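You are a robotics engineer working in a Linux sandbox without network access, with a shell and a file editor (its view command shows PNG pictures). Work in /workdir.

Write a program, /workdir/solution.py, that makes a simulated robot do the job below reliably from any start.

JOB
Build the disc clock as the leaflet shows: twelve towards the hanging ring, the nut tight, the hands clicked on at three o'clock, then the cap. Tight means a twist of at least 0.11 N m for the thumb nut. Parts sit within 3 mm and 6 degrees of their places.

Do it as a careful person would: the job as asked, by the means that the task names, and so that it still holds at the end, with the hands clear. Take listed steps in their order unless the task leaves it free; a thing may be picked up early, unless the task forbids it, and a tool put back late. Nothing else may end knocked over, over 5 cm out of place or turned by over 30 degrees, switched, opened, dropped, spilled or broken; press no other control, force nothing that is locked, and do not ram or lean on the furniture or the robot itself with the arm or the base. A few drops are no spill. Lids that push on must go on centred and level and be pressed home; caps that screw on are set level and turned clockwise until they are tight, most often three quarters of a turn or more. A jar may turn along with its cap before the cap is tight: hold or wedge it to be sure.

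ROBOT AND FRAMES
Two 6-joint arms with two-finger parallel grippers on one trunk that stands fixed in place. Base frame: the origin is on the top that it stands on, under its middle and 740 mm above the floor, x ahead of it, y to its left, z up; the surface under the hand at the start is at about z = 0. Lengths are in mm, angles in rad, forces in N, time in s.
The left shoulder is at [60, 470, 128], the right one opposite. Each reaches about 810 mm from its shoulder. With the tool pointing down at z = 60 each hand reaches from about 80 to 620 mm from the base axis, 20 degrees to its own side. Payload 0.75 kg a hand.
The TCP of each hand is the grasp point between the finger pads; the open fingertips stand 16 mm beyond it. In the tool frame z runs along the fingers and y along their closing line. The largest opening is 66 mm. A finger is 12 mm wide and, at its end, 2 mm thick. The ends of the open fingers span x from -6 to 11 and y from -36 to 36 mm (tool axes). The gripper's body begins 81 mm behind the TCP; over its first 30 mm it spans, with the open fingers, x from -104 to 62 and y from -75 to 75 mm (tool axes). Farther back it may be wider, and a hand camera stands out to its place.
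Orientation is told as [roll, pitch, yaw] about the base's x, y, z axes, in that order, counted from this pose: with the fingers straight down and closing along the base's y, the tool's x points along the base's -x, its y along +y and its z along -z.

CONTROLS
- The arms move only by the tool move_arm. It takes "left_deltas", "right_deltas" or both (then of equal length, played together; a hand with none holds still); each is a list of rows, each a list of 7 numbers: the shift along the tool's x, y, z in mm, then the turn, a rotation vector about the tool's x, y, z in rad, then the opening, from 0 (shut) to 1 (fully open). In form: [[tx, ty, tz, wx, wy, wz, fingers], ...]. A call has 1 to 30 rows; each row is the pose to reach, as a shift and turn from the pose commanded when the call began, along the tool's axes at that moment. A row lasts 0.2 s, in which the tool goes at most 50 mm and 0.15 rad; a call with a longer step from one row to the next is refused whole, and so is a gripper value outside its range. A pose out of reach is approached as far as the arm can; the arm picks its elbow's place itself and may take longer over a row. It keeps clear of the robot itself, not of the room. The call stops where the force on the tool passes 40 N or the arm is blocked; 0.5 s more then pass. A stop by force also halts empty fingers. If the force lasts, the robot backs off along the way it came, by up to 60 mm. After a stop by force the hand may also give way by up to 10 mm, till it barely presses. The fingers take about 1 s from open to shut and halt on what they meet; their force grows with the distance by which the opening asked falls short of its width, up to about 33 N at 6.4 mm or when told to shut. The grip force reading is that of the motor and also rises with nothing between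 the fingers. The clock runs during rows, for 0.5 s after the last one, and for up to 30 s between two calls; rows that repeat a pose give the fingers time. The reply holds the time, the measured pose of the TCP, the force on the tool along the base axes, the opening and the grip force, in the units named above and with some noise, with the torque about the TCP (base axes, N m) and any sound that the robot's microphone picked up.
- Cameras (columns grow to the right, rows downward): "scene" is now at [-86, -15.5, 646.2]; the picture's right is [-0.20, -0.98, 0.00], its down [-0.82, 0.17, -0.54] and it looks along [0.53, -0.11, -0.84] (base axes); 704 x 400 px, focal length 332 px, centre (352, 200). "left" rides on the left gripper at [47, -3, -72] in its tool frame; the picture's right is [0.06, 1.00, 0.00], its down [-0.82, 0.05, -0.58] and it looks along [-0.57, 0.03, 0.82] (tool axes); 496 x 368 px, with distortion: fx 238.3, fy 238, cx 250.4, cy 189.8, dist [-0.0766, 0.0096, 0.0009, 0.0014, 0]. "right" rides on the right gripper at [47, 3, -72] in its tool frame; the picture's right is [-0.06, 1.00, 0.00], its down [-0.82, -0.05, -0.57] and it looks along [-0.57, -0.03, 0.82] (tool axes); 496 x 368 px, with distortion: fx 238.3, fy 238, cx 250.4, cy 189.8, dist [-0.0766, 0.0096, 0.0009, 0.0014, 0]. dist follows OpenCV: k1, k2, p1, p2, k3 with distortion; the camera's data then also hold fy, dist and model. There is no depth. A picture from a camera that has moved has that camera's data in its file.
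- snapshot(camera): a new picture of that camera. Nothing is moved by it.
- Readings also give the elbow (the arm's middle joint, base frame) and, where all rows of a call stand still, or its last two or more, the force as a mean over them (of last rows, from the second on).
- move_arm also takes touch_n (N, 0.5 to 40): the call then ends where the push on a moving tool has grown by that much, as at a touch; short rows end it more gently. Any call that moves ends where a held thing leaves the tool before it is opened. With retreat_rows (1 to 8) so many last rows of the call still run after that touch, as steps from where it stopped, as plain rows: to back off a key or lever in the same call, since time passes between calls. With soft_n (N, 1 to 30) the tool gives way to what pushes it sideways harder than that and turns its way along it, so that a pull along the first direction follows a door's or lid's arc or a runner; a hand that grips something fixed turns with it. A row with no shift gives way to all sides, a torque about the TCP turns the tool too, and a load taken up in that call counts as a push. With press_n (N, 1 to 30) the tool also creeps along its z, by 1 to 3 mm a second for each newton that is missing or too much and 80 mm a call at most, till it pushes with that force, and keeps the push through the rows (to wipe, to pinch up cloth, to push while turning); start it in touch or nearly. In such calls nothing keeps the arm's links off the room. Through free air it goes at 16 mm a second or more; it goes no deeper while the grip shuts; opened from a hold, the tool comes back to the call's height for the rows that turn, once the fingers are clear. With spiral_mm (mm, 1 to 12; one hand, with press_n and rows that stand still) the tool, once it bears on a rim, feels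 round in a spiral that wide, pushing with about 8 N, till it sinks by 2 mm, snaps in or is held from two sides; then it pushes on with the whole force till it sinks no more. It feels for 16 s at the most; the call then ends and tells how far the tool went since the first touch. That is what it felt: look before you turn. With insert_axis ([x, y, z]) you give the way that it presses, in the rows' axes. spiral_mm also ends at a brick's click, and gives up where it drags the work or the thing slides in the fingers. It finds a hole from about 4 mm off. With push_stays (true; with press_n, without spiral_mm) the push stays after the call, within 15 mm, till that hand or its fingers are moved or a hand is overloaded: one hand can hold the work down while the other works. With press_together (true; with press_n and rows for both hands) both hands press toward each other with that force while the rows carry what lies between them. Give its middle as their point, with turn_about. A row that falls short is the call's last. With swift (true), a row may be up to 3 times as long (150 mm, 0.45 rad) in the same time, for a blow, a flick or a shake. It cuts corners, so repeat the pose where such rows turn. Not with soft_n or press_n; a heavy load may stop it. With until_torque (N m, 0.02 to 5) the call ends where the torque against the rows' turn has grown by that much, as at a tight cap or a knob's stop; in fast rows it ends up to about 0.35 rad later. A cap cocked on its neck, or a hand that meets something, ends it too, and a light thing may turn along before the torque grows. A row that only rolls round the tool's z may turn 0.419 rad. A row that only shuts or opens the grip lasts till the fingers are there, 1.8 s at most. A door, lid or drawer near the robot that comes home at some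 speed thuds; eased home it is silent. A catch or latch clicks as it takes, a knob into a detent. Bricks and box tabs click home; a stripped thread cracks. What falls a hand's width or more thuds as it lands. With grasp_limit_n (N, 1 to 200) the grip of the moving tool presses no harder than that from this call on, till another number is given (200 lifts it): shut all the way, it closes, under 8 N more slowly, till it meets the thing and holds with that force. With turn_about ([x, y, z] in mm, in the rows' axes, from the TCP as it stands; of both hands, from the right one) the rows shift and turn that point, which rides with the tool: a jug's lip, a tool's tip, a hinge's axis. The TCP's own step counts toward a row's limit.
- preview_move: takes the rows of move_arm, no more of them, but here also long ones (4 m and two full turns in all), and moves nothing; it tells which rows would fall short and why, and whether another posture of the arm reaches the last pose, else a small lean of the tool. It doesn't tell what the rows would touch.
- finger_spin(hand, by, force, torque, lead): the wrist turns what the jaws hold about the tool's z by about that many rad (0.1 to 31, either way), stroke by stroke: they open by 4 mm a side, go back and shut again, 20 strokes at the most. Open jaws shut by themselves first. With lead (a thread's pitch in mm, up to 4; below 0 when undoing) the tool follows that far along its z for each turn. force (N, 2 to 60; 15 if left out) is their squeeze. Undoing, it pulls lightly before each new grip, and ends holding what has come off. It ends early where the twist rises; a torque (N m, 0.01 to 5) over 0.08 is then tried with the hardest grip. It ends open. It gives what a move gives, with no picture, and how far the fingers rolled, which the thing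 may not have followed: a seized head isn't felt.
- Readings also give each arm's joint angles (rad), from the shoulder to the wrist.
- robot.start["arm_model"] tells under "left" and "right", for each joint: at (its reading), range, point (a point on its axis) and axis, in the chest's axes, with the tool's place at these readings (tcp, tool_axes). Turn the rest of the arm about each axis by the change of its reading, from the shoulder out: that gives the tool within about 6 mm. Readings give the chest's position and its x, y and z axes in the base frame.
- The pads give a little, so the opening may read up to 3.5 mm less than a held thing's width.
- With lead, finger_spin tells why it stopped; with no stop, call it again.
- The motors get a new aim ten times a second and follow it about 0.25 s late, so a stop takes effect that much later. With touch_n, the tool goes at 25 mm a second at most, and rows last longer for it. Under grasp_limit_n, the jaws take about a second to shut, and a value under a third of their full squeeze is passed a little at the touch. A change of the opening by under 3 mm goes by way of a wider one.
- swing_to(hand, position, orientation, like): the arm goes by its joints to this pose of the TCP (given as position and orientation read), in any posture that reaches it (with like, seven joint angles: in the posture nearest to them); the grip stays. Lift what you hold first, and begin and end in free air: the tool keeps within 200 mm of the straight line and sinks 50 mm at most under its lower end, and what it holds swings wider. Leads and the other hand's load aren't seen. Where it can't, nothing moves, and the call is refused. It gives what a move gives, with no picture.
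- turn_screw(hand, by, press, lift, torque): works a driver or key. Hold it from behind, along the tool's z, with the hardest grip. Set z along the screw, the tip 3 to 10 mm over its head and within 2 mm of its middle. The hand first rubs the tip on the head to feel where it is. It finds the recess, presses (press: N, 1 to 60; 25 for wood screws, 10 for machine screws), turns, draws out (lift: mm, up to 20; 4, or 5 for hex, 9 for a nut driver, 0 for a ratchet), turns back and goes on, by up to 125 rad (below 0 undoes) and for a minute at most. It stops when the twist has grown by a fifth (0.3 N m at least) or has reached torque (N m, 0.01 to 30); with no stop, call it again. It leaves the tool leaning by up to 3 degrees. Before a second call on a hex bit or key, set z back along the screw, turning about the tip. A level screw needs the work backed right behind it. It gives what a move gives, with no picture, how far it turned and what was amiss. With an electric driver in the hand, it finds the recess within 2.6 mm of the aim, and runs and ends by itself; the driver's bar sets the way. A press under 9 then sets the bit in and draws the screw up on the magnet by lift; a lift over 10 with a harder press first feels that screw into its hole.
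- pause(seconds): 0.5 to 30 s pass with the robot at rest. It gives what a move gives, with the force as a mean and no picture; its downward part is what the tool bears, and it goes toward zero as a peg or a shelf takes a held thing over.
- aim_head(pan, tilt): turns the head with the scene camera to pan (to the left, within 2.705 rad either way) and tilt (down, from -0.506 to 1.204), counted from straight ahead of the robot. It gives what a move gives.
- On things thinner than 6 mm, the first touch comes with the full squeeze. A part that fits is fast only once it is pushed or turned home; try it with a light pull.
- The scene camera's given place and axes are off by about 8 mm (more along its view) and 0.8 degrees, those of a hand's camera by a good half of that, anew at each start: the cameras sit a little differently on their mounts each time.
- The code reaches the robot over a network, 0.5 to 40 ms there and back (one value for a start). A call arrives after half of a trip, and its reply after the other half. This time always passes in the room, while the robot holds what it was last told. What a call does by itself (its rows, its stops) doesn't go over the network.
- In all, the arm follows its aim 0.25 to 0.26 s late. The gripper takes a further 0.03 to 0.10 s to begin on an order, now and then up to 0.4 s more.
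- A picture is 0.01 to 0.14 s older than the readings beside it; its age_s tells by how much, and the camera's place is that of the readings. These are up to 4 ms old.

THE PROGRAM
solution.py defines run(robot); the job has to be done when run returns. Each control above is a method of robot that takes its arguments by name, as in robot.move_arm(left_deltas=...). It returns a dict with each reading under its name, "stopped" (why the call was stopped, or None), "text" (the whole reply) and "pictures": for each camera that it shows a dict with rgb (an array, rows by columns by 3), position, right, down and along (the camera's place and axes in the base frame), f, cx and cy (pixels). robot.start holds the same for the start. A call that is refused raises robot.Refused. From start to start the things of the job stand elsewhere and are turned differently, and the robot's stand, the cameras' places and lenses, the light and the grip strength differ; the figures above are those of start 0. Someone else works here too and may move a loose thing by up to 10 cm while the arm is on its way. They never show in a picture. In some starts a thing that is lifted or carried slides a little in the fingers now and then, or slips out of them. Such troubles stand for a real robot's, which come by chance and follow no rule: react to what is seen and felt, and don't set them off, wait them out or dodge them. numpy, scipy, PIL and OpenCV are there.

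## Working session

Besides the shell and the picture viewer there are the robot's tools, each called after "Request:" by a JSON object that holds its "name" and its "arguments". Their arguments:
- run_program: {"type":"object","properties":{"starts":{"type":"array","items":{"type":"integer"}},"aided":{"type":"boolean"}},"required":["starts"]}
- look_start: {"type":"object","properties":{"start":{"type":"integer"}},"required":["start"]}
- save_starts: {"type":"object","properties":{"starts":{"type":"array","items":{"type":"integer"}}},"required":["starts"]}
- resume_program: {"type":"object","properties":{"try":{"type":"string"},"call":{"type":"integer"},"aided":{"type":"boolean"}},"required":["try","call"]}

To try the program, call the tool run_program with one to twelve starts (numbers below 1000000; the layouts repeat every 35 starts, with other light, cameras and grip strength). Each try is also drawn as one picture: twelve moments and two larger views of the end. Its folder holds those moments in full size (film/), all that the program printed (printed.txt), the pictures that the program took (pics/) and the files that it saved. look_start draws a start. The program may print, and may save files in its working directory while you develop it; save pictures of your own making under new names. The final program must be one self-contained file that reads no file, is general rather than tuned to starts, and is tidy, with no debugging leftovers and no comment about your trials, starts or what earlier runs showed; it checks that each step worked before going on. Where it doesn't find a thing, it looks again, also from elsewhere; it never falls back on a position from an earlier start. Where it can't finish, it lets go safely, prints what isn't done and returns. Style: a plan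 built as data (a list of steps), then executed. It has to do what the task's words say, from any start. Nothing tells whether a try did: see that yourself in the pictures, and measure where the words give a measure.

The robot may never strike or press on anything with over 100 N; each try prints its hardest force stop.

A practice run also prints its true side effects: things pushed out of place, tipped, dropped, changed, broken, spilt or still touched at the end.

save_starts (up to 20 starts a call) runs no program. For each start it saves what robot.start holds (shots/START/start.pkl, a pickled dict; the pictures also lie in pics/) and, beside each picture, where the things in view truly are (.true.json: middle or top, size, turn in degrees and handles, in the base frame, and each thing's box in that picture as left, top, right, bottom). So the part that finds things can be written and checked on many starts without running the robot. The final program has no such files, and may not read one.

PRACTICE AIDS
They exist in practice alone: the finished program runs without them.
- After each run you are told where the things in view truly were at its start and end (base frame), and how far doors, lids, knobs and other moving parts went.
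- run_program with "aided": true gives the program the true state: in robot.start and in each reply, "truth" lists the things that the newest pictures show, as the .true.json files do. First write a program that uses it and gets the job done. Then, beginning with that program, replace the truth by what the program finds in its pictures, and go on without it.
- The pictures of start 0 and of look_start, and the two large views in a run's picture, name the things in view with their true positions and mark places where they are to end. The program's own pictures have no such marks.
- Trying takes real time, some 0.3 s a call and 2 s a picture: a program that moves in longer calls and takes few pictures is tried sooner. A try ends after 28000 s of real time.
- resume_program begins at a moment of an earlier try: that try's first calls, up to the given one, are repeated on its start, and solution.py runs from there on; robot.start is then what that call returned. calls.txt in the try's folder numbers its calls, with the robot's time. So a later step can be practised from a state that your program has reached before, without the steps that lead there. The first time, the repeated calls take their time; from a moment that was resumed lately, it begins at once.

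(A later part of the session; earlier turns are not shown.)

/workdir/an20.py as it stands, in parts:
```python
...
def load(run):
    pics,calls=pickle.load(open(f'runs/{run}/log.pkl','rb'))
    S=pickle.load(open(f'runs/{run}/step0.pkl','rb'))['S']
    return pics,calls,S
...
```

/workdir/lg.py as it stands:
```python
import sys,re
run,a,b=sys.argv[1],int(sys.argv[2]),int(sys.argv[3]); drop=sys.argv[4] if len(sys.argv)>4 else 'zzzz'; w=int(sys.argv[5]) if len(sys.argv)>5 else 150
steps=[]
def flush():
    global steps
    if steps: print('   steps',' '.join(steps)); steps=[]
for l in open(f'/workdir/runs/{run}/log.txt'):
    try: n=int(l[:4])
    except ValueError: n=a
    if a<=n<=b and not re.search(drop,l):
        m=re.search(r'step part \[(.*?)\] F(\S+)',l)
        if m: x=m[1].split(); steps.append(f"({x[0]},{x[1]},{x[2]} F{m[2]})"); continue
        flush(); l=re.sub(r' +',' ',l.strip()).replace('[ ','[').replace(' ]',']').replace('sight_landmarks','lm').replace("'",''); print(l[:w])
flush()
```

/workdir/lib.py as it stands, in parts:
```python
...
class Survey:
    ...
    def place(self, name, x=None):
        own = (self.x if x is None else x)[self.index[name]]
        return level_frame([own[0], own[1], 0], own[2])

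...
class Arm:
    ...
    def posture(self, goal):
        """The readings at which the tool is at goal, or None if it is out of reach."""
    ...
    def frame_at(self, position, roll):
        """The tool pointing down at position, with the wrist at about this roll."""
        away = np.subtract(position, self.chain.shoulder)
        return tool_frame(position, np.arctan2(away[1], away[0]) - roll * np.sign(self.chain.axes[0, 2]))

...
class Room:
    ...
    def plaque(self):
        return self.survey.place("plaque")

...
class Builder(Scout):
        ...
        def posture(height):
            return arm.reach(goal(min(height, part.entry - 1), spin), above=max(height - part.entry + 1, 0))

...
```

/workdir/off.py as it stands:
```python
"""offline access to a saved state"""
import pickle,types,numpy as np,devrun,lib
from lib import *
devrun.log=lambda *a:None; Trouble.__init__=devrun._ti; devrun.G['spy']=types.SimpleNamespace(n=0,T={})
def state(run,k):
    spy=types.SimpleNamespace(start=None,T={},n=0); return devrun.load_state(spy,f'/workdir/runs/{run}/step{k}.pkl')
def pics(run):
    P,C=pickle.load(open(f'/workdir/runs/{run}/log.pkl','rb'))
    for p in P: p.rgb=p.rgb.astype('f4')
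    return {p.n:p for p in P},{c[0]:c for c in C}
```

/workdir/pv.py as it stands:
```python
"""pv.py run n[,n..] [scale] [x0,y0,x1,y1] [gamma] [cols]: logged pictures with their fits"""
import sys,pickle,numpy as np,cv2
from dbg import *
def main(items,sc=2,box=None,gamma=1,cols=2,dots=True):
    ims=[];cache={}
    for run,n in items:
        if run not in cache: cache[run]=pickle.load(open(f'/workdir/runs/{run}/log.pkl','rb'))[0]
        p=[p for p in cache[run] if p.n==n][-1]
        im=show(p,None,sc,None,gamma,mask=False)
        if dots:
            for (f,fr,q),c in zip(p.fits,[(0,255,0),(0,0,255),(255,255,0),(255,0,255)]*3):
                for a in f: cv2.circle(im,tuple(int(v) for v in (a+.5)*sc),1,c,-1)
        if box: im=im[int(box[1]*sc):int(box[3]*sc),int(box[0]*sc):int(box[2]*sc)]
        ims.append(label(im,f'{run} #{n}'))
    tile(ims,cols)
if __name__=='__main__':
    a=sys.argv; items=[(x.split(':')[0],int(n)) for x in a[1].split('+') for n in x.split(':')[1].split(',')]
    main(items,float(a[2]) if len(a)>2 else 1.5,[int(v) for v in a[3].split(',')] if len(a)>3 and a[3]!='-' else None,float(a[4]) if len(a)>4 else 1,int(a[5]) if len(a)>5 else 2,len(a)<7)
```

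```bash
cd /workdir && ls runs | tail -30; ls runs/040_start62; cat dbg.py; python3 - <<'E'
import pickle,numpy as np
np.set_printoptions(precision=2,suppress=True,linewidth=200)
d=pickle.load(open('shots/0/start.pkl','rb'))
for s in ('left','right'):
    m=d['arm_model'][s]
    print(s,{k:np.array(v) for k,v in m.items()})
E
```

```text
037_start21
037_start25
037_start34
037_start6
038_start35
038_start37
038_start40
038_start42
038_start46
038_start51
038_start59
038_start62
038_start64
038_start65
038_start67
038_start68
039_start6
040_start35
040_start37
040_start40
040_start42
040_start46
040_start51
040_start59
040_start62
040_start64
040_start65
040_start67
040_start68
041_start33
calls.txt
film
film.png
log.pkl
log.txt
pics
printed.txt
solution.py
step0.pkl
step1.pkl
step2.pkl
step3.pkl
step4.pkl
step5.pkl
step6.pkl
step7.pkl
import pickle,numpy as np,cv2,time
from lib import *
np.set_printoptions(precision=2,suppress=True,linewidth=200)
def truthplace(t):
    a=np.radians(t['yaw']); c=np.array(t['centre'],float)
    if t['name']=='clock plaque': c=c-9*bearing(a+np.pi/2); c[2]=0; return level_frame(c,a+np.pi/2)
    if t['name']=='clock parts board': c[2]=0; return level_frame(c,a+np.pi/2)
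    return level_frame(c,a)
def show(pic,fit=None,sc=2,box=None,gamma=1,mask=True,views=None):
    im=cv2.resize((255*(pic.rgb[:,:,::-1]/255)**gamma).astype('u1'),None,fx=sc,fy=sc,interpolation=cv2.INTER_CUBIC)
    if mask:
        m=cv2.resize(pic.clear,None,fx=sc,fy=sc,interpolation=cv2.INTER_NEAREST)
        cs,_=cv2.findContours(m,cv2.RETR_LIST,cv2.CHAIN_APPROX_SIMPLE); cv2.drawContours(im,cs,-1,(255,128,0),1)
    for f in ([] if fit is None else fit if isinstance(fit,list) else [fit]):
        for n,e in f.edges:
            for a in e.found: cv2.circle(im,tuple(int(v) for v in (a+.5)*sc),1,(0,255,0),-1)
    if box is not None: im=im[max(0,int(box[1]*sc)):int(box[3]*sc),max(0,int(box[0]*sc)):int(box[2]*sc)]
    return im
def tile(ims,cols,out='/workdir/tmp/a.png'):
    H=max(i.shape[0] for i in ims);W=max(i.shape[1] for i in ims)
    ims=[np.pad(i,((0,H-i.shape[0]),(0,W-i.shape[1]),(0,0))) for i in ims]
    while len(ims)%cols: ims.append(ims[0]*0)
    cv2.imwrite(out,np.vstack([np.hstack(ims[i:i+cols]) for i in range(0,len(ims),cols)]))
def label(im,t): im=np.ascontiguousarray(im); cv2.putText(im,str(t),(3,14),0,.5,(0,0,255),1); return im
def ortho(pic,place,z,half,res=0.25):
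    a=np.arange(-half,half,res)+res/2; X,Y=np.meshgrid(a,-a)
    P=placed(place,np.stack([X,Y,np.full_like(X,z)],-1)); px=pic.project(P)
    return np.ascontiguousarray(np.clip(pic.colours(px),0,255).astype('u1')[:,:,::-1])
def gridon(im,half,res,step=10):
    for v in np.arange(-half//step*step,half+1,step):
        k=int(round((v+half)/res)); 
        cv2.line(im,(k,0),(k,6),(0,255,0),1); cv2.line(im,(0,k),(6,k),(0,255,0),1)
    return im
def tframe(t):
    n=t['name']; a=np.radians(t['yaw']); c=np.array(t['centre'],float); c[2]=t['foot_top_z'][0]
    if n=='hour hand': c-=14.5*bearing(a)
    if n=='minute hand': a+=np.pi/2; c-=24.5*bearing(a)
    if n in('painted dial','clock plaque','clock leaflet'): a+=np.pi/2
    if n=='clock plaque': c-=9*bearing(a)
    return level_frame(c,a)
left {'at': array([ 0.  , -0.07,  0.  ,  1.6 , -0.  ,  1.63,  0.  ]), 'range': array([[-3.05,  3.05],
       [-1.82,  1.22],
       [ 0.  ,  0.  ],
       [ 0.03,  3.11],
       [-3.05,  3.05],
       [-1.83,  2.2 ],
       [-3.05,  3.05]]), 'point': array([[ 60. , 470. , -48. ],
       [ 60. , 470. ,   0. ],
       [ 60. , 470. ,   0. ],
       [ 99.5, 470. , 303.3],
       [299.4, 469.8, 310.3],
       [399.4, 469.7, 313.8],
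       [397.3, 469.8, 209.1]]), 'axis': array([[ 0.  ,  0.  , -1.  ],
       [ 0.  ,  1.  ,  0.  ],
       [ 0.  ,  0.  ,  0.  ],
       [ 0.  ,  1.  ,  0.  ],
       [-1.  ,  0.  , -0.04],
       [ 0.  ,  1.  ,  0.  ],
       [ 0.02, -0.  ,  1.  ]]), 'slides': array([False, False, False, False, False, False, False]), 'tcp': array([395.5, 470. , 114.1]), 'tool_axes': array([[-1.  , -0.  ,  0.02],
       [-0.  ,  1.  ,  0.  ],
       [-0.02,  0.  , -1.  ]])}
right {'at': array([ 0.24, -0.08,  0.  ,  1.6 , -0.  ,  1.65,  0.24]), 'range': array([[-3.05,  3.05],
       [-1.82,  1.22],
       [ 0.  ,  0.  ],
       [ 0.03,  3.11],
       [-3.05,  3.05],
       [-1.83,  2.2 ],
       [-3.05,  3.05]]), 'point': array([[  60. , -470. ,  -48. ],
       [  60. , -470. ,    0. ],
       [  60. , -470. ,    0. ],
       [  93.7, -461.6,  303.9],
       [ 287.5, -413.3,  314.6],
       [ 384.4, -389.1,  319.9],
       [ 382.3, -389.9,  215.2]]), 'axis': array([[ 0.  ,  0.  ,  1.  ],
       [-0.24,  0.97,  0.  ],
       [ 0.  ,  0.  ,  0.  ],
       [-0.24,  0.97,  0.  ],
       [ 0.97,  0.24,  0.05],
       [-0.24,  0.97, -0.  ],
       [-0.02, -0.01, -1.  ]]), 'slides': array([False, False, False, False, False, False, False]), 'tcp': array([ 380.4, -390.5,  120.2]), 'tool_axes': array([[-1.  , -0.  ,  0.02],
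       [-0.  ,  1.  , -0.01],
       [-0.02, -0.01, -1.  ]])}
```

View /workdir/start0/pics/000_scene.png

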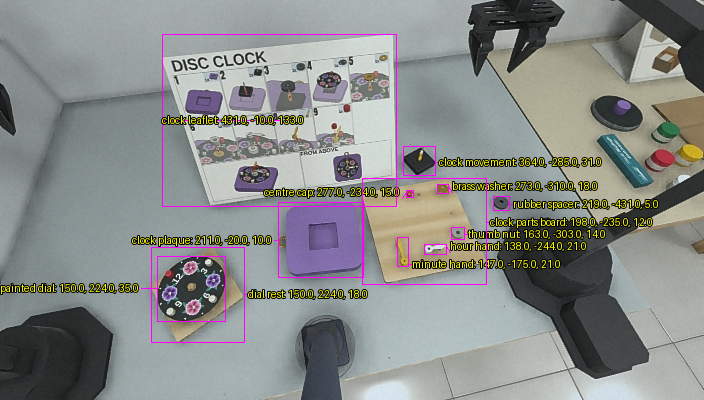

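```bash
cd /workdir && python3 lg.py 040_start62 107 125 'fit #' 200 | head -30; python3 - <<'E'
from off import *
b=state('040_start62',7); arm=b.arms['left']
P,C=pics('040_start62')
for n in range(107,122):
    c=C.get(n)
    if c and c[1]=='move_arm' and 'left_deltas' in c[2]:
        r=c[3]; q=np.array(r['left_joint angles'])
        print(n,r['left_position'],q.round(2),r['left_elbow'],r['stopped'], 'corner', round(470-300*np.sin(q[1])*np.sin(q[0])))
print(b.room.plaque[:3,3], b.survey.place('board')[:3,3])
E
```

```text
107 lm #107 right {plaque: 102} pl [163. 18.2 0.] y-8.1 t0.0 <[160.1 19.3 0.] y-8 t0>
107 inspect spacer [-0.1 1.3 -1.8] y-0.0 t1.5 <[160. 20. 29.] y-106 t0> <[160.1 19.3 0.] y-8 t0>
107 ===== 7 lay the dial on, twelve towards the ring
108 travel right [280. -330. 220.] J5 0.49 err [-2.9 -1.3 0.1] clr 90 w65.7
108 search #4 0.92[140. 205.]
109 !! stopped in row 7 (left hand): the arm was blocked (upper arm on something outside); the commanded pose is now the measured one
109 TROUBLE the left arm was stopped (stopped in row 7 (left hand): the arm was blocked (upper arm on something outside); the commanded pose is now the measured one)
110 travel left [280. 380. 220.] J5 0.40 err [0.6 -1.1 -2.4] clr 94 w66.0
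111 lm #111 scene {board: 164, plaque: 113} pl [162.3 19. 0.] y-8.1 t0.0 <[160.1 19.3 0.] y-8 t0>
111 search #111 0.92[140. 205.] 0.55[165. 268.] 0.54[230. 242.]
112 !! stopped in row 7 (left hand): the arm was blocked (upper arm on something outside); the commanded pose is now the measured one
112 TROUBLE the left arm was stopped (stopped in row 7 (left hand): the arm was blocked (upper arm on something outside); the commanded pose is now the measured one)
113 travel left [280. 380. 220.] J5 0.41 err [-1.2 -1.4 -1.2] clr 94 w66.0
114 lm #114 scene {board: 163, plaque: 117} pl [162.2 19.1 0.] y-8.1 t0.0 <[160.1 19.3 0.] y-8 t0>
114 search #114 0.92[140. 205.] 0.55[165. 268.] 0.54[230. 242.]
115 !! stopped in row 7 (left hand): the arm was blocked (upper arm on something outside); the commanded pose is now the measured one
115 TROUBLE the left arm was stopped (stopped in row 7 (left hand): the arm was blocked (upper arm on something outside); the commanded pose is now the measured one)
116 travel left [280. 380. 220.] J5 0.41 err [0.3 -0.6 -1.2] clr 95 w66.0
117 lm #117 scene {board: 163, plaque: 115} pl [162.1 19.2 0.] y-8.1 t0.0 <[160.1 19.3 0.] y-8 t0>
117 search #117 0.92[140. 205.] 0.55[165. 268.] 0.54[230. 242.]
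118 !! stopped in row 7 (left hand): the arm was blocked (upper arm on something outside); the commanded pose is now the measured one
118 TROUBLE the left arm was stopped (stopped in row 7 (left hand): the arm was blocked (upper arm on something outside); the commanded pose is now the measured one)
118 Traceback (most recent call last):
File "/workdir/devrun.py", line 123, in main
if t: raise t
^^^^^^^
File "/workdir/lib.py", line 1832, in perform
action(builder, *arguments)
~~~~~~^^^^^^^^^^^^^^^^^^^^^
File "/workdir/lib.py", line 1578, in mount
109 [231.9, 336.3, 195.2] [ 0.6 -0.5  0.   2.1  0.1  1.5  0.3] [-3.0, 514.2, 423.9] stopped in row 7 (left hand): the arm was blocked (upper arm on something outside); the commanded pose is now the measured one corner 545
110 [274.2, 377.8, 216.8] [ 0.4 -0.4  0.   2.   0.   1.6  0.4] [6.1, 490.9, 427.9] None corner 511
112 [229.7, 331.9, 192.1] [ 0.7 -0.4  0.   2.1  0.   1.5  0.3] [2.0, 515.0, 424.9] stopped in row 7 (left hand): the arm was blocked (upper arm on something outside); the commanded pose is now the measured one corner 547
113 [272.4, 377.4, 218.0] [ 0.4 -0.4  0.   2.   0.   1.6  0.4] [5.0, 492.0, 428.0] None corner 512
115 [228.7, 332.5, 194.5] [ 0.7 -0.4  0.   2.1  0.   1.5  0.3] [1.0, 514.0, 425.0] stopped in row 7 (left hand): the arm was blocked (upper arm on something outside); the commanded pose is now the measured one corner 547
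116 [274.0, 378.2, 218.0] [ 0.4 -0.4  0.   2.   0.   1.6  0.4] [5.2, 492.0, 428.2] None corner 512
118 [232.0, 336.1, 196.0] [ 0.6 -0.4  0.   2.1  0.   1.5  0.3] [-1.0, 514.1, 424.0] stopped in row 7 (left hand): the arm was blocked (upper arm on something outside); the commanded pose is now the measured one corner 546
[163.   18.2   0. ] [ 149.9 -237.6    0. ]
```

```bash
cd /workdir && python3 - <<'E'
from off import *
b=state('040_start62',7); arm=b.arms['left']; ch=arm.chain
def corner(j): return ch.shoulder[1]-300*np.sin(j[1])*np.sin(j[0])
for z in (50,80,114,138,180,220):
    print('z',z)
    for y in (170,200,230,260,290,330,380):
        print('  y',y,[round(corner(arm.posture(arm.frame_at(np.array([x,y,z]),0)))) for x in (70,100,130,160,190,220,250,280,310,340)])
E
```

```text
z 50
  y 170 [469, 467, 462, 456, 448, 439, 430, 421, 412, 403]
  y 200 [496, 493, 487, 479, 470, 459, 448, 438, 428, 418]
  y 230 [524, 520, 513, 502, 490, 478, 465, 453, 442, 432]
  y 260 [553, 548, 538, 525, 510, 495, 480, 467, 455, 444]
  y 290 [585, 578, 564, 546, 527, 509, 493, 478, 465, 455]
  y 330 [630, 618, 596, 570, 544, 522, 503, 488, 475, 465]
  y 380 [690, 662, 620, 580, 547, 523, 504, 490, 480, 471]
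z 80
  y 170 [487, 484, 479, 472, 463, 453, 443, 432, 422, 412]
  y 200 [515, 512, 505, 496, 485, 474, 462, 450, 438, 428]
  y 230 [544, 540, 531, 520, 507, 493, 479, 465, 453, 442]
  y 260 [574, 568, 557, 543, 526, 510, 494, 479, 465, 453]
  y 290 [605, 598, 583, 564, 544, 524, 506, 489, 475, 463]
  y 330 [649, 636, 613, 586, 559, 535, 515, 498, 484, 472]
  y 380 [703, 675, 633, 592, 558, 533, 513, 497, 486, 476]
z 114
  y 170 [503, 500, 495, 487, 477, 466, 455, 443, 431, 420]
  y 200 [532, 528, 521, 511, 500, 487, 474, 461, 448, 436]
  y 230 [561, 556, 548, 535, 521, 506, 491, 476, 463, 450]
  y 260 [591, 585, 574, 558, 541, 523, 506, 490, 475, 462]
  y 290 [622, 614, 598, 579, 557, 536, 517, 500, 484, 471]
  y 330 [662, 649, 626, 599, 571, 546, 525, 507, 492, 479]
  y 380 [710, 682, 640, 600, 567, 540, 520, 504, 491, 481]
z 138
  y 170 [512, 509, 503, 495, 485, 473, 461, 449, 437, 425]
  y 200 [540, 537, 530, 520, 508, 494, 480, 467, 454, 441]
  y 230 [570, 565, 556, 544, 529, 513, 498, 482, 468, 455]
  y 260 [599, 593, 582, 566, 548, 530, 512, 495, 480, 466]
  y 290 [629, 621, 606, 586, 564, 543, 523, 505, 489, 475]
  y 330 [668, 655, 632, 604, 577, 552, 530, 511, 496, 482]
  y 380 [711, 684, 643, 603, 570, 544, 523, 507, 494, 484]
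z 180
  y 170 [522, 519, 513, 504, 494, 482, 469, 456, 443, 430]
  y 200 [551, 547, 540, 529, 517, 503, 488, 474, 460, 447]
  y 230 [580, 575, 566, 553, 538, 522, 506, 490, 475, 461]
  y 260 [608, 602, 591, 575, 557, 538, 520, 502, 487, 472]
  y 290 [636, 628, 613, 593, 572, 550, 530, 512, 495, 481]
  y 330 [672, 659, 637, 610, 583, 558, 536, 517, 501, 487]
  y 380 [711, 684, 645, 606, 573, 547, 527, 510, 497, 487]
z 220
  y 170 [526, 523, 517, 508, 498, 485, 472, 458, 445, 431]
  y 200 [555, 551, 544, 533, 521, 507, 492, 477, 462, 448]
  y 230 [583, 579, 570, 557, 542, 526, 509, 493, 477, 463]
  y 260 [611, 605, 593, 578, 560, 541, 523, 505, 489, 474]
  y 290 [637, 630, 615, 595, 574, 553, 533, 514, 498, 483]
  y 330 [671, 659, 637, 610, 584, 559, 538, 519, 503, 489]
  y 380 [706, 681, 642, 605, 573, 548, 528, 512, 499, 488]
```

```bash
cd /workdir && grep -h "inspect" runs/040_start{40,51,65,67,68}/log.txt | sed 's/  */ /g' | cut -c1-150; grep -h TROUBLE runs/040_start{40,51,65,67,68}/log.txt | cut -c1-150
```

```text
 57 inspect movement [0.2 0.5 1.3] y-0.0 t0.4 <[214. 37. 12.] y-166 t0> <[213.7 37.2 0. ] y-166 t0>
 133 inspect spacer [-0.5 0.1 -1.3] y-0.0 t1.6 <[213. 35. 29.] y-83 t0> <[213.7 36.2 0. ] y-166 t0>
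 181 inspect dial [ 0.3 0.9 -0.3] y-0.2 t0.4 <[213. 35. 37.] y-164 t1> <[213.7 36.2 0. ] y-166 t0>
 183 inspect dial [ 0.3 1. -0.3] y-0.2 t0.4 <[213. 35. 37.] y-164 t1> <[213.7 36.2 0. ] y-166 t0>
 232 inspect washer [ 0.2 -0.5 -0.5] y-0.0 t1.2 <[213. 36. 38.] y-38 t0> <[213.7 36.2 0. ] y-166 t0>
 272 inspect nut [ 0.4 -1.2 8.3] y0.0 t0.7 <[212. 33. 46.] y160 t0> <[211.8 33. 0. ] y-167 t0>
 381 inspect dial [-0. 1.3 -0.1] y-4.7 t0.2 <[185. 26. 37.] y164 t0> <[185.7 26.7 0. ] y165 t0>
 421 inspect hour hand [-0.7 -0.5 2.4] y1.2 t1.5 <[185.2 26. 51. ] y75 t0> <[185.7 25.7 0. ] y165 t0>
 456 inspect minute hand [ 0.1 -0.1 0.3] y-0.6 t0.4 <[184.6 25.2 60. ] y164 t0> <[183.7 25.7 0. ] y165 t0>
 487 inspect cap [-0.2 1.2 1.5] y0.0 t0.3 <[184. 24. 69.] y179 t0> <[183.7 24.7 0. ] y165 t0>
 55 inspect movement [0.6 0. 1.4] y-0.2 t0.3 <[181. 47. 12.] y-2 t0> <[180.3 47. 0. ] y-92 t0>
 100 inspect spacer [-0.3 0.1 -0.8] y0.0 t1.4 <[180. 46. 29.] y-131 t0> <[180.3 47. 0. ] y-92 t0>
 142 inspect dial [-0.5 0.3 -0.4] y0.2 t0.6 <[181. 47. 37.] y-90 t0> <[180.3 47. 0. ] y-92 t0>
 144 inspect dial [-0.5 0.3 -0.4] y0.1 t0.6 <[181. 47. 37.] y-90 t0> <[180.3 47. 0. ] y-92 t0>
 198 inspect washer [ 0.2 0.3 -0.1] y0.0 t1.0 <[181. 47. 38.] y-18 t0> <[180.3 47. 0. ] y-92 t0>
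 248 inspect nut [-0.4 -0.5 7.4] y-0.0 t0.2 <[177. 46. 46.] y-102 t0> <[177.1 45.9 0. ] y-97 t0>
 357 inspect dial [ 0.1 0.4 -0.3] y-4.0 t0.4 <[165. 16. 37.] y-112 t0> <[165.2 16.4 0. ] y-111 t0>
 395 inspect hour hand [0.7 0.3 2. ] y-1.7 t0.3 <[162.5 13.8 51. ] y159 t0> <[162.9 14.5 0. ] y-109 t0>
 427 inspect minute hand [ 0.3 -0.2 0.7] y0.3 t0.8 <[163. 15.2 60. ] y-109 t0> <[162.9 14.5 0. ] y-109 t0>
 458 inspect cap [ 0.9 -0. 1. ] y-0.0 t0.3 <[162. 14. 69.] y-73 t0> <[162.9 13.5 0. ] y-109 t0>
 54 inspect movement [-0.7 0.1 1.3] y-0.2 t0.5 <[194. 35. 12.] y176 t0> <[194.4 35. 0. ] y86 t0>
 106 inspect spacer [ 1. -0.4 -1.2] y0.0 t1.5 <[195. 36. 29.] y-148 t0> <[194.4 35. 0. ] y86 t0>
 146 inspect dial [-1.7 1.3 0.1] y-0.2 t2.6 <[193. 34. 33.] y89 t3> <[194.4 35. 0. ] y86 t0>
 148 inspect dial [-1.7 1.2 0.2] y-0.1 t2.6 <[193. 34. 33.] y89 t3> <[194.4 35. 0. ] y86 t0>
 153 inspect dial [ 0.2 0. -0.3] y-0.6 t0.3 <[195. 36. 37.] y88 t0> <[194.4 35. 0. ] y86 t0>
 203 inspect washer [-0. -0.1 -0.4] y-0.0 t0.6 <[194. 35. 38.] y-36 t0> <[194.4 35. 0. ] y86 t0>
 254 inspect nut [1.1 0.8 9.1] y-0.0 t0.2 <[192. 33. 46.] y-75 t0> <[192.1 33. 0. ] y84 t0>
 351 inspect dial [ 0.2 -0.3 -0.1] y-4.0 t0.2 <[184. 22. 37.] y86 t0> <[184.4 22. 0. ] y86 t0>
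 389 inspect hour hand [1.3 0. 4.9] y1.2 t0.6 <[181.5 19.8 52. ] y-3 t0> <[182.4 20. 0. ] y86 t0>
 391 inspect hour hand [ 0.2 -0.3 2.9] y1.9 t0.5 <[181.5 19.8 52. ] y-3 t0> <[182.4 20. 0. ] y86 t0>
 405 inspect hour hand [ 0.2 -0.2 1.4] y0.6 t0.5 <[181.5 19.8 51. ] y-3 t0> <[182.4 20. 0. ] y86 t0>
 443 inspect minute hand [ 0.1 -0.1 0.4] y0.9 t0.8 <[181.3 17.6 60. ] y86 t0> <[181.4 18. 0. ] y86 t0>
 485 inspect cap [-1.6 0.3 2.2] y0.0 t0.2 <[182. 18. 69.] y-50 t0> <[182.4 18. 0. ] y86 t0>
 56 inspect movement [-0.3 -1. 2. ] y0.0 t0.5 <[171. 20. 12.] y-178 t0> <[171. 20.7 0. ] y2 t0>
 102 inspect spacer [-0.2 0.8 -0.7] y-0.0 t1.8 <[171. 21. 29.] y174 t0> <[171. 20.7 0. ] y2 t0>
 146 inspect dial [ 0.1 0.2 -0.4] y2.5 t0.1 <[171. 21. 37.] y7 t0> <[171. 20.7 0. ] y2 t0>
 148 inspect dial [ 0.1 0.2 -0.3] y2.5 t0.1 <[171. 21. 37.] y7 t0> <[171. 20.7 0. ] y2 t0>
 161 inspect dial [ 0.1 0.4 -0.3] y0.2 t0.2 <[171. 21. 37.] y5 t0> <[171. 20.7 0. ] y2 t0>
 211 inspect washer [ 0.2 0.4 -0.1] y-0.0 t1.0 <[172. 21. 38.] y-14 t0> <[171. 20.7 0. ] y2 t0>
 255 inspect nut [-0.2 0.7 7.4] y-0.0 t0.2 <[169. 18. 46.] y-123 t0> <[169. 17.8 0. ] y1 t0>
 347 inspect dial [ 0.2 0.3 -0.3] y-2.2 t0.3 <[156. 5. 37.] y-7 t0> <[155.1 4.3 0. ] y-8 t0>
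 383 inspect hour hand [ 0.8 -0.2 2.6] y0.4 t0.6 <[155. 4.4 51. ] y-98 t0> <[155.1 4.3 0. ] y-8 t0>
 424 inspect minute hand [ 0.2 0.1 -0.1] y-0.9 t2.1 <[153.7 2. 57. ] y-7 t3> <[155. 1.9 0. ] y-6 t0>
 442 inspect minute hand [-0.2 -0.1 0.6] y-1.4 t2.3 <[153.7 2. 57. ] y-7 t3> <[155. 1.9 0. ] y-6 t0>
 456 inspect minute hand [0.1 0. 0.3] y-0.8 t0.5 <[153.7 2. 60. ] y-7 t0> <[155. 1.9 0. ] y-6 t0>
 487 inspect cap [-0.6 -1.1 0.4] y0.0 t0.2 <[154. 2. 69.] y136 t0> <[155. 1.9 0. ] y-6 t0>
 499 inspect cap [-1.2 -0.9 2.5] y0.0 t0.1 <[155. 2. 69.] y136 t0> <[154. 1.9 0. ] y-6 t0>
 57 inspect movement [ 0. -0.7 1.3] y-0.2 t0.4 <[203. 62. 12.] y178 t0> <[203. 62.3 0. ] y-2 t0>
 119 inspect spacer [ 0.4 0.1 -0.8] y-0.0 t1.4 <[203. 62. 29.] y131 t0> <[203. 62.3 0. ] y-2 t0>
 160 inspect dial [-0.2 0. -0.4] y0.5 t0.1 <[202. 62. 37.] y1 t0> <[203. 62.3 0. ] y-2 t0>
 162 inspect dial [-0.2 0. -0.4] y0.4 t0.2 <[202. 62. 37.] y1 t0> <[203. 62.3 0. ] y-2 t0>
 212 inspect washer [-0.6 -0.1 0.6] y-0.0 t0.5 <[202. 62. 38.] y-8 t0> <[203. 62.3 0. ] y-2 t0>
 255 inspect nut [-0.6 0.7 8.1] y0.0 t0.6 <[202. 60. 46.] y118 t0> <[202. 59.3 0. ] y-2 t0>
 354 inspect dial [-0.7 0.1 -0.3] y-2.7 t0.3 <[188. 36. 37.] y-17 t0> <[188.4 35.6 0. ] y-17 t0>
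 391 inspect hour hand [ 1.5 -0.1 4.1] y-0.0 t0.3 <[188.2 35.9 51. ] y-107 t0> <[188.4 35.6 0. ] y-17 t0>
 393 inspect hour hand [ 0.5 -0.1 2.1] y-0.3 t1.0 <[188.2 35.9 51. ] y-107 t0> <[188.4 35.6 0. ] y-17 t0>
 432 inspect minute hand [ 0.3 -0. 0.2] y-1.0 t0.5 <[187.6 33.2 60. ] y-17 t0> <[188.3 33.5 0. ] y-16 t0>
 481 inspect cap None <[ 124. -183. 9.] y178 t0> <[187.3 34.5 0. ] y-16 t0>
 523 inspect cap [ 0. -1. 0.9] y-0.0 t0.3 <[188. 31. 69.] y-122 t0> <[188.3 31.3 0. ] y-15 t0>
  72   TROUBLE the spacer does not sit straight in the fingers
  58  TROUBLE the spacer is no longer where it was seen
 389 TROUBLE the hour hand is not in its place
  60   TROUBLE the right arm was stopped (row 15 (row 15: the arm would meet the robot's body; short by 10.0 mm and 0.0 rad))
  66   TROUBLE the right arm was stopped (row 15 (row 15: the arm would meet the robot's body; short by 10.0 mm and 0.0 rad))
  72   TROUBLE the right arm was stopped (row 15 (row 15: the arm would meet the robot's body; short by 11.0 mm and 0.0 rad))
 391 TROUBLE the hour hand is not in its place
 468   TROUBLE the cap does not go on
```

```bash
cd /workdir && cat th.py tl2.py tc.py
```

```text
import re,glob,pickle,sys,numpy as np,devrun,lib,types
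from lib import *
from devrun import PARTS,fr
from holds import collect
devrun.log=lambda *a:None; Trouble.__init__=devrun._ti
Q=[]
f0=lib.Shape.fit.__wrapped__
def f1(*a,**k): r=f0(*a,**k); Q.append(round(r.quality,2)); return r
lib.Shape.fit=f1; ch=Builder.check_hold.__wrapped__
items=collect(sys.argv[1]); only=sys.argv[2:]; N=0
for run,n,name,p in items:
    if only and name not in only: continue
    p.rgb=p.rgb.astype('f4'); part=PARTS[name]; L=[l for l in open(f'runs/{run}/log.txt')]
    i=[k for k,l in enumerate(L) if l[:4].strip()==str(n) and 'check_hold >' in l][0]
    first='put_on' not in [m[1] for l in L[:i] for m in [re.search(r'(pick_up|put_on) >',l)] if m][-1]
    m=re.search(r'was \[(.*?)\] y(\S+) t(\S+) truth-in-tool \[(.*?)\].* t(\d+)>',L[i])
    if not m: continue
    tz=float(m[4].split()[2])
    if first: held=frame(np.array(m[1].split(),float),turn(UP*float(m[2])*DEG)@np.diag([1.,-1,-1])); tz0=tz
    arm=types.SimpleNamespace(load=part,held=held,side=p.name); b=types.SimpleNamespace(check_width=lambda a:0,survey=types.SimpleNamespace(mount=lambda s:p.mount))
    Q.clear(); err=''; N+=1
    try: ch(b,arm,p,first)
    except Trouble as e: err=str(e)
    d=difference(held,arm.held)
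    if err or len(Q)>1 or (not first and (length(d[:2])>.8 or abs(d[2]-(tz-tz0))>2 or length(d[3:])>2*DEG)) or only:
        print(run[4:],n,name[:6],'1st' if first else '2nd','d',d[:3],d[3:]/DEG,Q[:1],max(Q[1:]+[0]),'true dz',round(tz-tz0,1),'t',m[5],err)
    held=arm.held
print(N)
import re,glob,pickle,sys,numpy as np,devrun,lib
from lib import *
from devrun import PARTS,NAMES
from dbg import tframe
devrun.log=lambda *a:None
lib.Shape.fit=lib.Shape.fit.__wrapped__; lib.Scout.locate=lib.Scout.locate.__wrapped__
class Sv:
    def place(s,n): return getattr(s.p,n)
sv=Sv(); sc=Scout.__new__(Scout); sc.room=Room(None,sv); rng=np.random.default_rng(0); order=list(PARTS.values())
n=0
for d in sorted(glob.glob(sys.argv[1])):
    try: L=open(d+'/log.txt').read().split('\n')
    except: continue
    P=None; last=None
    for l in L:
        m=re.search(r'^ *(\d+)( +)locate (.*?) \[(.*?)\] y(\S+) t(\S+)',l)
        if m and m[3] in PARTS:
            P=P or {p.n:p for p in pickle.load(open(d+'/log.pkl','rb'))[0]}
            p=P.get(int(m[1]))
            if p is None or NAMES[m[3]] not in p.truth: continue
            p.rgb=p.rgb.astype('f4'); part=PARTS[m[3]]; x=np.array(m[4].split(),float); sv.p=p; sc.room.built=order[:order.index(part)]
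            if x[2]>32: continue
            second=len(m[2])>1 and last is not None
            c=p.camera[:3,3]; z=part.rest or 4.5; mid=x+UP*part.height/2
            g=last if second else level_frame(x+(mid-c)*(z-x[2])/(mid-c)[2]+np.r_[rng.normal(0,1.5,2),0],float(m[5])*DEG+rng.normal()*.05)
            f=sc.locate(part,p,g,3 if second else 12,second); last=f
            t=p.truth[NAMES[m[3]]]; n+=1
            if f is None or abs(f[2,3]-x[2])>1.5 or abs(lean(f)/DEG-float(m[6]))>2 or abs(lean(f)/DEG-t['tilt'])>3:
                print(d[5:],m[1],m[3],'2nd' if second else '1st','true',t['foot_top_z'][0],t['tilt'],'old',x[2],m[6],'new',None if f is None else (round(f[2,3],1),round(lean(f)/DEG,1)))
print(n)
import re,glob,pickle,sys,numpy as np,devrun,lib,cv2
from lib import *
from dbg import *
devrun.log=lambda *a:None
lib.Shape.fit=lib.Shape.fit.__wrapped__
def sat(c): return np.minimum(redness(c),0.4)
shapes={'old':CAP.shape,'sat':Shape(Wall(circle(6.5,56),0.0,9.6,sat,0.15))}
ims=[]
for d in sorted(glob.glob('runs/03[0-9]*')):
    try: L=open(d+'/log.txt').read().split('\n')
    except: continue
    P=None; part=None
    for l in L:
        m=re.search(r'(pick_up|put_on) > (.*)',l)
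        if m: part=m[2].strip()
        m=re.search(r'^ *(\d+) +check_hold > was \[(.*?)\] y(\S+) t(\S+) truth-in-tool \[(.*?)\]',l)
        if m and part=='cap':
            P=P or {p.n:p for p in pickle.load(open(d+'/log.pkl','rb'))[0]}
            p=P[int(m[1])]; p.rgb=p.rgb.astype('f4'); x=np.array(m[2].split(),float); out=[]
            g=frame(x,turn([0,np.pi,0]))
            for k,s in shapes.items():
                f=s.fit(p,p.mount,[g],(3,8),[3,1,5,.015,.03,.05]); out.append(f"{k} {f.frame[:3,3]} q{f.quality:.2f}")
            print(d[5:],m[1],'was',x,'true z',m[5].split()[2],' | '.join(out))
            im=show(p,None,6,None,0.8,mask=False)
            for _,e in f.edges:
                for a in e.found: cv2.circle(im,tuple(int(v) for v in (a+.5)*6),1,(0,255,0),-1)
            ims.append(im[135*6:200*6,220*6:285*6].copy())
tile(ims[-12:],6)
```

```bash
cd /workdir && python3 lg.py 040_start68 436 480 'sight_land|travel' 170 | head -70; python3 th.py '0[34]*' cap | tail -50
```

```text
436 fit #436 [171.7 -169.3 8.9] y0.0 t0.1 q1.00 m0.91 s0
436 fit #436 [171.7 -169.3 8.9] y-0.0 t0.1 q1.00 m0.91 s0
436 locate cap [171.7 -169.3 8.9] y-0.0 t0.1 <[178. -171. 9.] y119 t0> probe 1.00
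438 land [-0.9 -1.8 -1.7] tip [173.7 -170.4 25.7] F0.1 T-0.01 w28.1
441 push 0 tip [173.9 -170.6 11.1] F-0.8 T-0.01 w28.1
441 come_down err [-0.5 -2. -0.8] tip [173.9 -170.6 11.1] F-0.8 T-0.01 w28.1
442 grip 0 tip [173.9 -170.3 11.3] F-0.1 T0.03 w11.8
443 go err [-0.3 2.4 2.7] part [-6.8 -200.9 26.4] F-2.1 T0.02 w11.8
444 check_hold > was [1.8 0. 18.2] y-164.9 t0.5 truth-in-tool [-3.8 -4. 17.6] <[179. -169. 27.] y119 t1>
444 fit #444 [1.9 -0. 18.5] y-164.9 t0.7 q0.97 m0.62 s0
444 check_hold [1.9 -0. 18.5] y-164.9 t0.7 w11.8
444 put_on > cap
446 check_hold > was [1.9 -0. 18.5] y-164.9 t0.7 truth-in-tool [1.1 -9.7 18.1] <[186. 32. 85.] y179 t1>
446 fit #446 [1.5 -0. 18.6] y-164.9 t0.7 q0.79 m0.64 s0
446 check_hold [1.5 -0. 18.6] y-164.9 t0.7 w11.8
449 land [0.4 -0.3 -0.5] part [0.5 0.2 76.5] F-0.2 T0.00 w11.8
450 check_hold > was [1.5 -0. 18.6] y-164.9 t0.7 truth-in-tool [1.5 -9.3 18.2] <[189. 32. 77.] y178 t0>
450 fit #450 [0.6 0.4 21.8] y-164.9 t0.4 q0.79 m0.54 s1
450 check_hold [0.6 0.4 21.8] y-164.9 t0.4 w11.8
450 is_as_believed False part [0.6 0.9 73.3] F-0.2 T0.00 w11.8
452 check_hold > was [0.6 0.4 21.8] y-164.9 t0.4 truth-in-tool [1. -9.8 18.2] <[188. 33. 90.] y178 t0>
452 fit #452 [-0.2 0.3 23.2] y-164.9 t0.2 q0.63 m0.43 s1
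452 fit #452 [1.2 -0.4 19.8] y-164.9 t0.4 q0.80 m0.61 s0
452 fit #452 [3.5 0.3 19.6] y-162.6 t29.8 q0.47 m0.40 s0
452 fit #452 [0.6 -0.3 21.3] y-164.9 t0.4 q0.70 m0.59 s1
452 fit #452 [2.2 0.2 21.7] y-163.3 t25.1 q0.50 m0.43 s0
452 fit #452 [-0.4 0.3 23.4] y-164.9 t0.3 q0.67 m0.46 s1
452 fit #452 [-0.8 -0.1 23.] y-164.4 t15.4 q0.47 m0.43 s0
452 fit #452 [-1.3 0.2 25.5] y-164.9 t0.2 q0.47 m0.41 s0
452 fit #452 [7.4 -0.9 25.8] y-162.8 t29.6 q0.00 m0.00 s0
452 fit #452 [-2. 0.2 27.4] y-164.9 t0.2 q0.47 m0.40 s1
452 fit #452 [6.6 -1. 28.] y-163.5 t24.6 q0.00 m0.00 s0
452 fit #452 [2.7 0.5 29.8] y-164.9 t0.4 q0.00 m0.00 s0
452 fit #452 [5.9 -1. 30.1] y-164.1 t19.6 q0.00 m0.00 s0
452 fit #452 [2.2 0.5 31.8] y-164.9 t0.4 q0.00 m0.00 s0
452 fit #452 [4.3 -0.5 32.1] y-164.7 t9.6 q0.00 m0.00 s0
452 check_hold [-0.2 0.3 23.2] y-164.9 t0.2 w11.8
458 land [0.3 -0.5 0.3] part [0.4 0. 77.2] F0.3 T0.07 w11.8
459 check_hold > was [-0.2 0.3 23.2] y-164.9 t0.2 truth-in-tool [0.6 -9.5 18.4] <[189. 31. 82.] y178 t1>
459 fit #459 [-0.9 0.2 24.9] y-164.9 t0.2 q0.53 m0.48 s0
459 fit #459 [0.9 0.1 20.9] y-164.9 t0.3 q0.48 m0.42 s0
459 fit #459 [3.1 0.7 21.3] y-162.7 t30.1 q0.45 m0.40 s0
459 fit #459 [-0. 0.1 22.9] y-164.9 t0.3 q0.53 m0.46 s0
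459 fit #459 [1.1 0.2 23.5] y-164.0 t20.4 q0.61 m0.47 s0
459 fit #459 [-1. 0.2 25.] y-164.9 t0.2 q0.58 m0.48 s0
459 fit #459 [-0.6 0.1 25.5] y-164.7 t10.0 q0.61 m0.50 s0
459 fit #459 [-1.9 0.1 27.1] y-164.9 t0.2 q0.53 m0.45 s0
459 fit #459 [6.4 0.8 27.6] y-163.5 t24.9 q0.00 m0.00 s0
459 fit #459 [-2.8 0.1 28.9] y-164.9 t0.3 q0.45 m0.42 s0
459 fit #459 [5. 0.8 29.7] y-164.0 t19.9 q0.00 m0.00 s0
459 fit #459 [1.9 0.9 31.2] y-164.9 t0.2 q0.00 m0.00 s0
459 fit #459 [3.7 0.9 31.6] y-164.7 t9.9 q0.00 m0.00 s0
459 fit #459 [1.9 0.9 33.2] y-164.9 t0.2 q0.00 m0.00 s0
459 fit #459 [2.6 0.8 33.6] y-164.7 t9.9 q0.00 m0.00 s0
459 check_hold [-0.9 0.2 24.9] y-164.9 t0.2 w11.8
459 is_as_believed True part [0.7 0.5 75.4] F0.3 T0.07 w11.8
459 lower > cap
   steps (0.3,0.5,72.2 F-0.4) (-0.,1.1,70.9 F0.6) (-0.1,-0.1,66.7 F0.6)
463 push 3 part [0.7 -0.6 66.3] F0.9 T0.01 w11.8
464 push 5 part [0.8 -0.8 65.9] F6.3 T-0.02 w11.8
465 push 7 part [0.7 -1.2 65.7] F9.8 T0.00 w11.8
466 push 10 part [1.3 -2. 64.7] F13.1 T0.01 w12.0
467 push 13 part [2.1 -4.8 60.2] F13.8 T0.00 w11.8
468 push 3 part [2.1 -5. 60.2] F6.8 T0.07 w11.8
468 TROUBLE the cap does not go on
468 lay_down > cap
474 land [1.5 -0.6 -1.3] part [-64.2 -217.5 16.2] F0.6 T0.05 w11.8
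477 push 0 part [-63.9 -216.4 9.] F-1.1 T-0.01 w11.8
477 come_down err [1.7 0.4 -0.5] part [-63.9 -216.4 9.] F-1.1 T-0.01 w11.8
478 grip 22.8 tip [114.7 -183. 17.9] F-1.0 T-0.07 w22.8
start26 404 cap 1st d [-0.7 -0.   0.1] [-0.  -0.1  0. ] [1.0] 0 true dz 0.0 t 1 
start26 406 cap 2nd d [ 0.1 -0.  -0. ] [-0.   0.1 -0. ] [0.93] 0 true dz -0.2 t 1 
start31 453 cap 1st d [ 0.2 -0.   0.2] [-0.  -0.2 -0. ] [0.97] 0 true dz 0.0 t 0 
start31 455 cap 2nd d [-0.6 -0.1  1.8] [-0.   0.1 -0. ] [0.67] 0.83 true dz 0.5 t 1 
start4 416 cap 1st d [-0.6 -0.1 -0.1] [-0.   0.1 -0. ] [0.97] 0 true dz 0.0 t 0 
start4 418 cap 2nd d [ 0.1 -0.  -0. ] [ 0.   0.1 -0. ] [0.8] 0 true dz -0.4 t 0 
start23 504 cap 1st d [ 0.4 -0.   0.2] [-0.  -0.3 -0. ] [0.97] 0 true dz 0.0 t 0 
start23 506 cap 2nd d [-0.2 -0.1  1.6] [ 0.   0.2 -0. ] [0.81] 0 true dz -0.2 t 1 
start17 551 cap 1st d [-0.3 -0.1  0.4] [-0.  -0.3 -0. ] [1.0] 0 true dz 0.0 t 0 
start17 554 cap 2nd d [-0.3  0.2  1.3] [-0.   0.3 -0. ] [0.84] 0 true dz -0.7 t 1 
start21 574 cap 1st d [ 0.  -0.   0.2] [-0.  -0.2  0. ] [0.97] 0 true dz 0.0 t 1 
start21 576 cap 2nd d [-0.4  0.   1.4] [0.  0.2 0. ] [0.83] 0 true dz 0.1 t 1 
start25 461 cap 1st d [-0.5 -0.   0.2] [-0.  -0.1  0. ] [0.97] 0 true dz 0.0 t 1 
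start25 463 cap 2nd d [ 0.  -0.  -0.1] [-0.   0.1 -0. ] [0.79] 0 true dz -0.4 t 1 
start34 433 cap 1st d [ 0.2 -0.1  0.3] [-0.  -0.2 -0. ] [0.94] 0 true dz 0.0 t 0 
start34 435 cap 2nd d [ 0. -0.  0.] [0. 0. 0.] [0.94] 0 true dz -1.0 t 2 
start6 454 cap 1st d [ 0.1 -0.   0.2] [-0.  -0.1  0. ] [0.79] 0 true dz 0.0 t 0 
start6 456 cap 2nd d [ 0.1 -0.3  0. ] [ 0. -0.  0.] [0.9] 0 true dz 1.0 t 3 
start6 538 cap 1st d [-0.6 -0.1  0.2] [-0.  -0.1 -0. ] [1.0] 0 true dz 0.0 t 1 
start6 540 cap 2nd d [-0.3 -0.4  0.3] [ 0.  -0.1  0. ] [0.67] 0.84 true dz 0.3 t 2 
start6 454 cap 1st d [0.3 0.  0.1] [ 0.  -0.1  0. ] [0.86] 0 true dz 0.0 t 0 
start6 456 cap 2nd d [ 0.  -0.1 -0.1] [-0.   0.1 -0. ] [0.83] 0 true dz -0.5 t 0 
start6 463 cap 2nd d [ 0.2  0.1 -0.3] [-0.   0.5  0. ] [0.69] 0.9 true dz -0.2 t 1 
start40 468 cap 1st d [0.5 0.  0.2] [-0.  -0.1  0. ] [0.9] 0 true dz 0.0 t 1 
start40 470 cap 2nd d [-0.7  0.8  1.5] [-0.   0.2 -0. ] [0.67] 0.83 true dz 0.2 t 0 
start40 476 cap 2nd d [-0.7 -0.1  1.4] [-0.   0.2  0. ] [0.72] 0 true dz -0.9 t 0 
start51 440 cap 1st d [ 0.1 -0.   0.2] [-0.  -0.1 -0. ] [0.97] 0 true dz 0.0 t 1 
start51 442 cap 2nd d [-0.3 -0.1  0.3] [-0.  -0.1 -0. ] [0.93] 0 true dz -0.3 t 0 
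start51 446 cap 2nd d [ 0.3  0.1 -0.3] [0.  0.1 0. ] [1.0] 0 true dz 0.0 t 0 
start65 455 cap 1st d [ 0.3 -0.   0.1] [-0.  -0.2  0. ] [1.0] 0 true dz 0.0 t 0 
start65 457 cap 2nd d [-0.  -0.1  0. ] [-0. -0. -0.] [1.0] 0 true dz 0.3 t 1 
start65 466 cap 2nd d [-0.7 -0.   1.6] [0.  0.2 0. ] [0.93] 0 true dz -0.5 t 0 
start67 469 cap 1st d [ 0.5 -0.3  0.2] [ 0.  -0.1  0. ] [1.0] 0 true dz 0.0 t 1 
start67 471 cap 2nd d [ 0.   0.3 -0. ] [-0.  0. -0.] [0.93] 0 true dz -0.5 t 0 
start67 476 cap 2nd d [-0.4 -0.1  1.2] [-0.   0.3 -0. ] [0.97] 0 true dz -0.1 t 0 
start68 444 cap 1st d [ 0.3 -0.   0.1] [-0.  -0.1 -0. ] [0.97] 0 true dz 0.0 t 1 
start68 446 cap 2nd d [-0.4 -0.   0. ] [-0.  0. -0.] [0.9] 0 true dz 0.5 t 1 
start68 450 cap 2nd d [-0.9  0.4  3.1] [ 0.   0.3 -0. ] [0.79] 0 true dz 0.6 t 0 
start68 452 cap 2nd d [-0.8 -0.1  1.3] [-0.   0.2  0. ] [0.67] 0.83 true dz 0.6 t 0 
start68 459 cap 2nd d [-0.7 -0.1  1.7] [-0.   0.1  0. ] [0.57] 0.61 true dz 0.8 t 1 
start68 493 cap 1st d [ 1.1 -0.4  0. ] [ 0.  -0.1  0. ] [0.97] 0 true dz 0.0 t 0 
start68 495 cap 2nd d [-0.3  0.   0.2] [ 0. -0.  0.] [0.87] 0 true dz 0.0 t 1 
start68 504 cap 2nd d [-0.6  0.1  1.8] [0. 0. 0.] [0.94] 0 true dz -0.1 t 1 
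43
```

```bash
cd /workdir && python3 pv.py 040_start68:444,446,450,459+040_start40:468,470,476+040_start65:466 6 215,125,290,205 0.8 4 nodots
```

```text
(no output)
```

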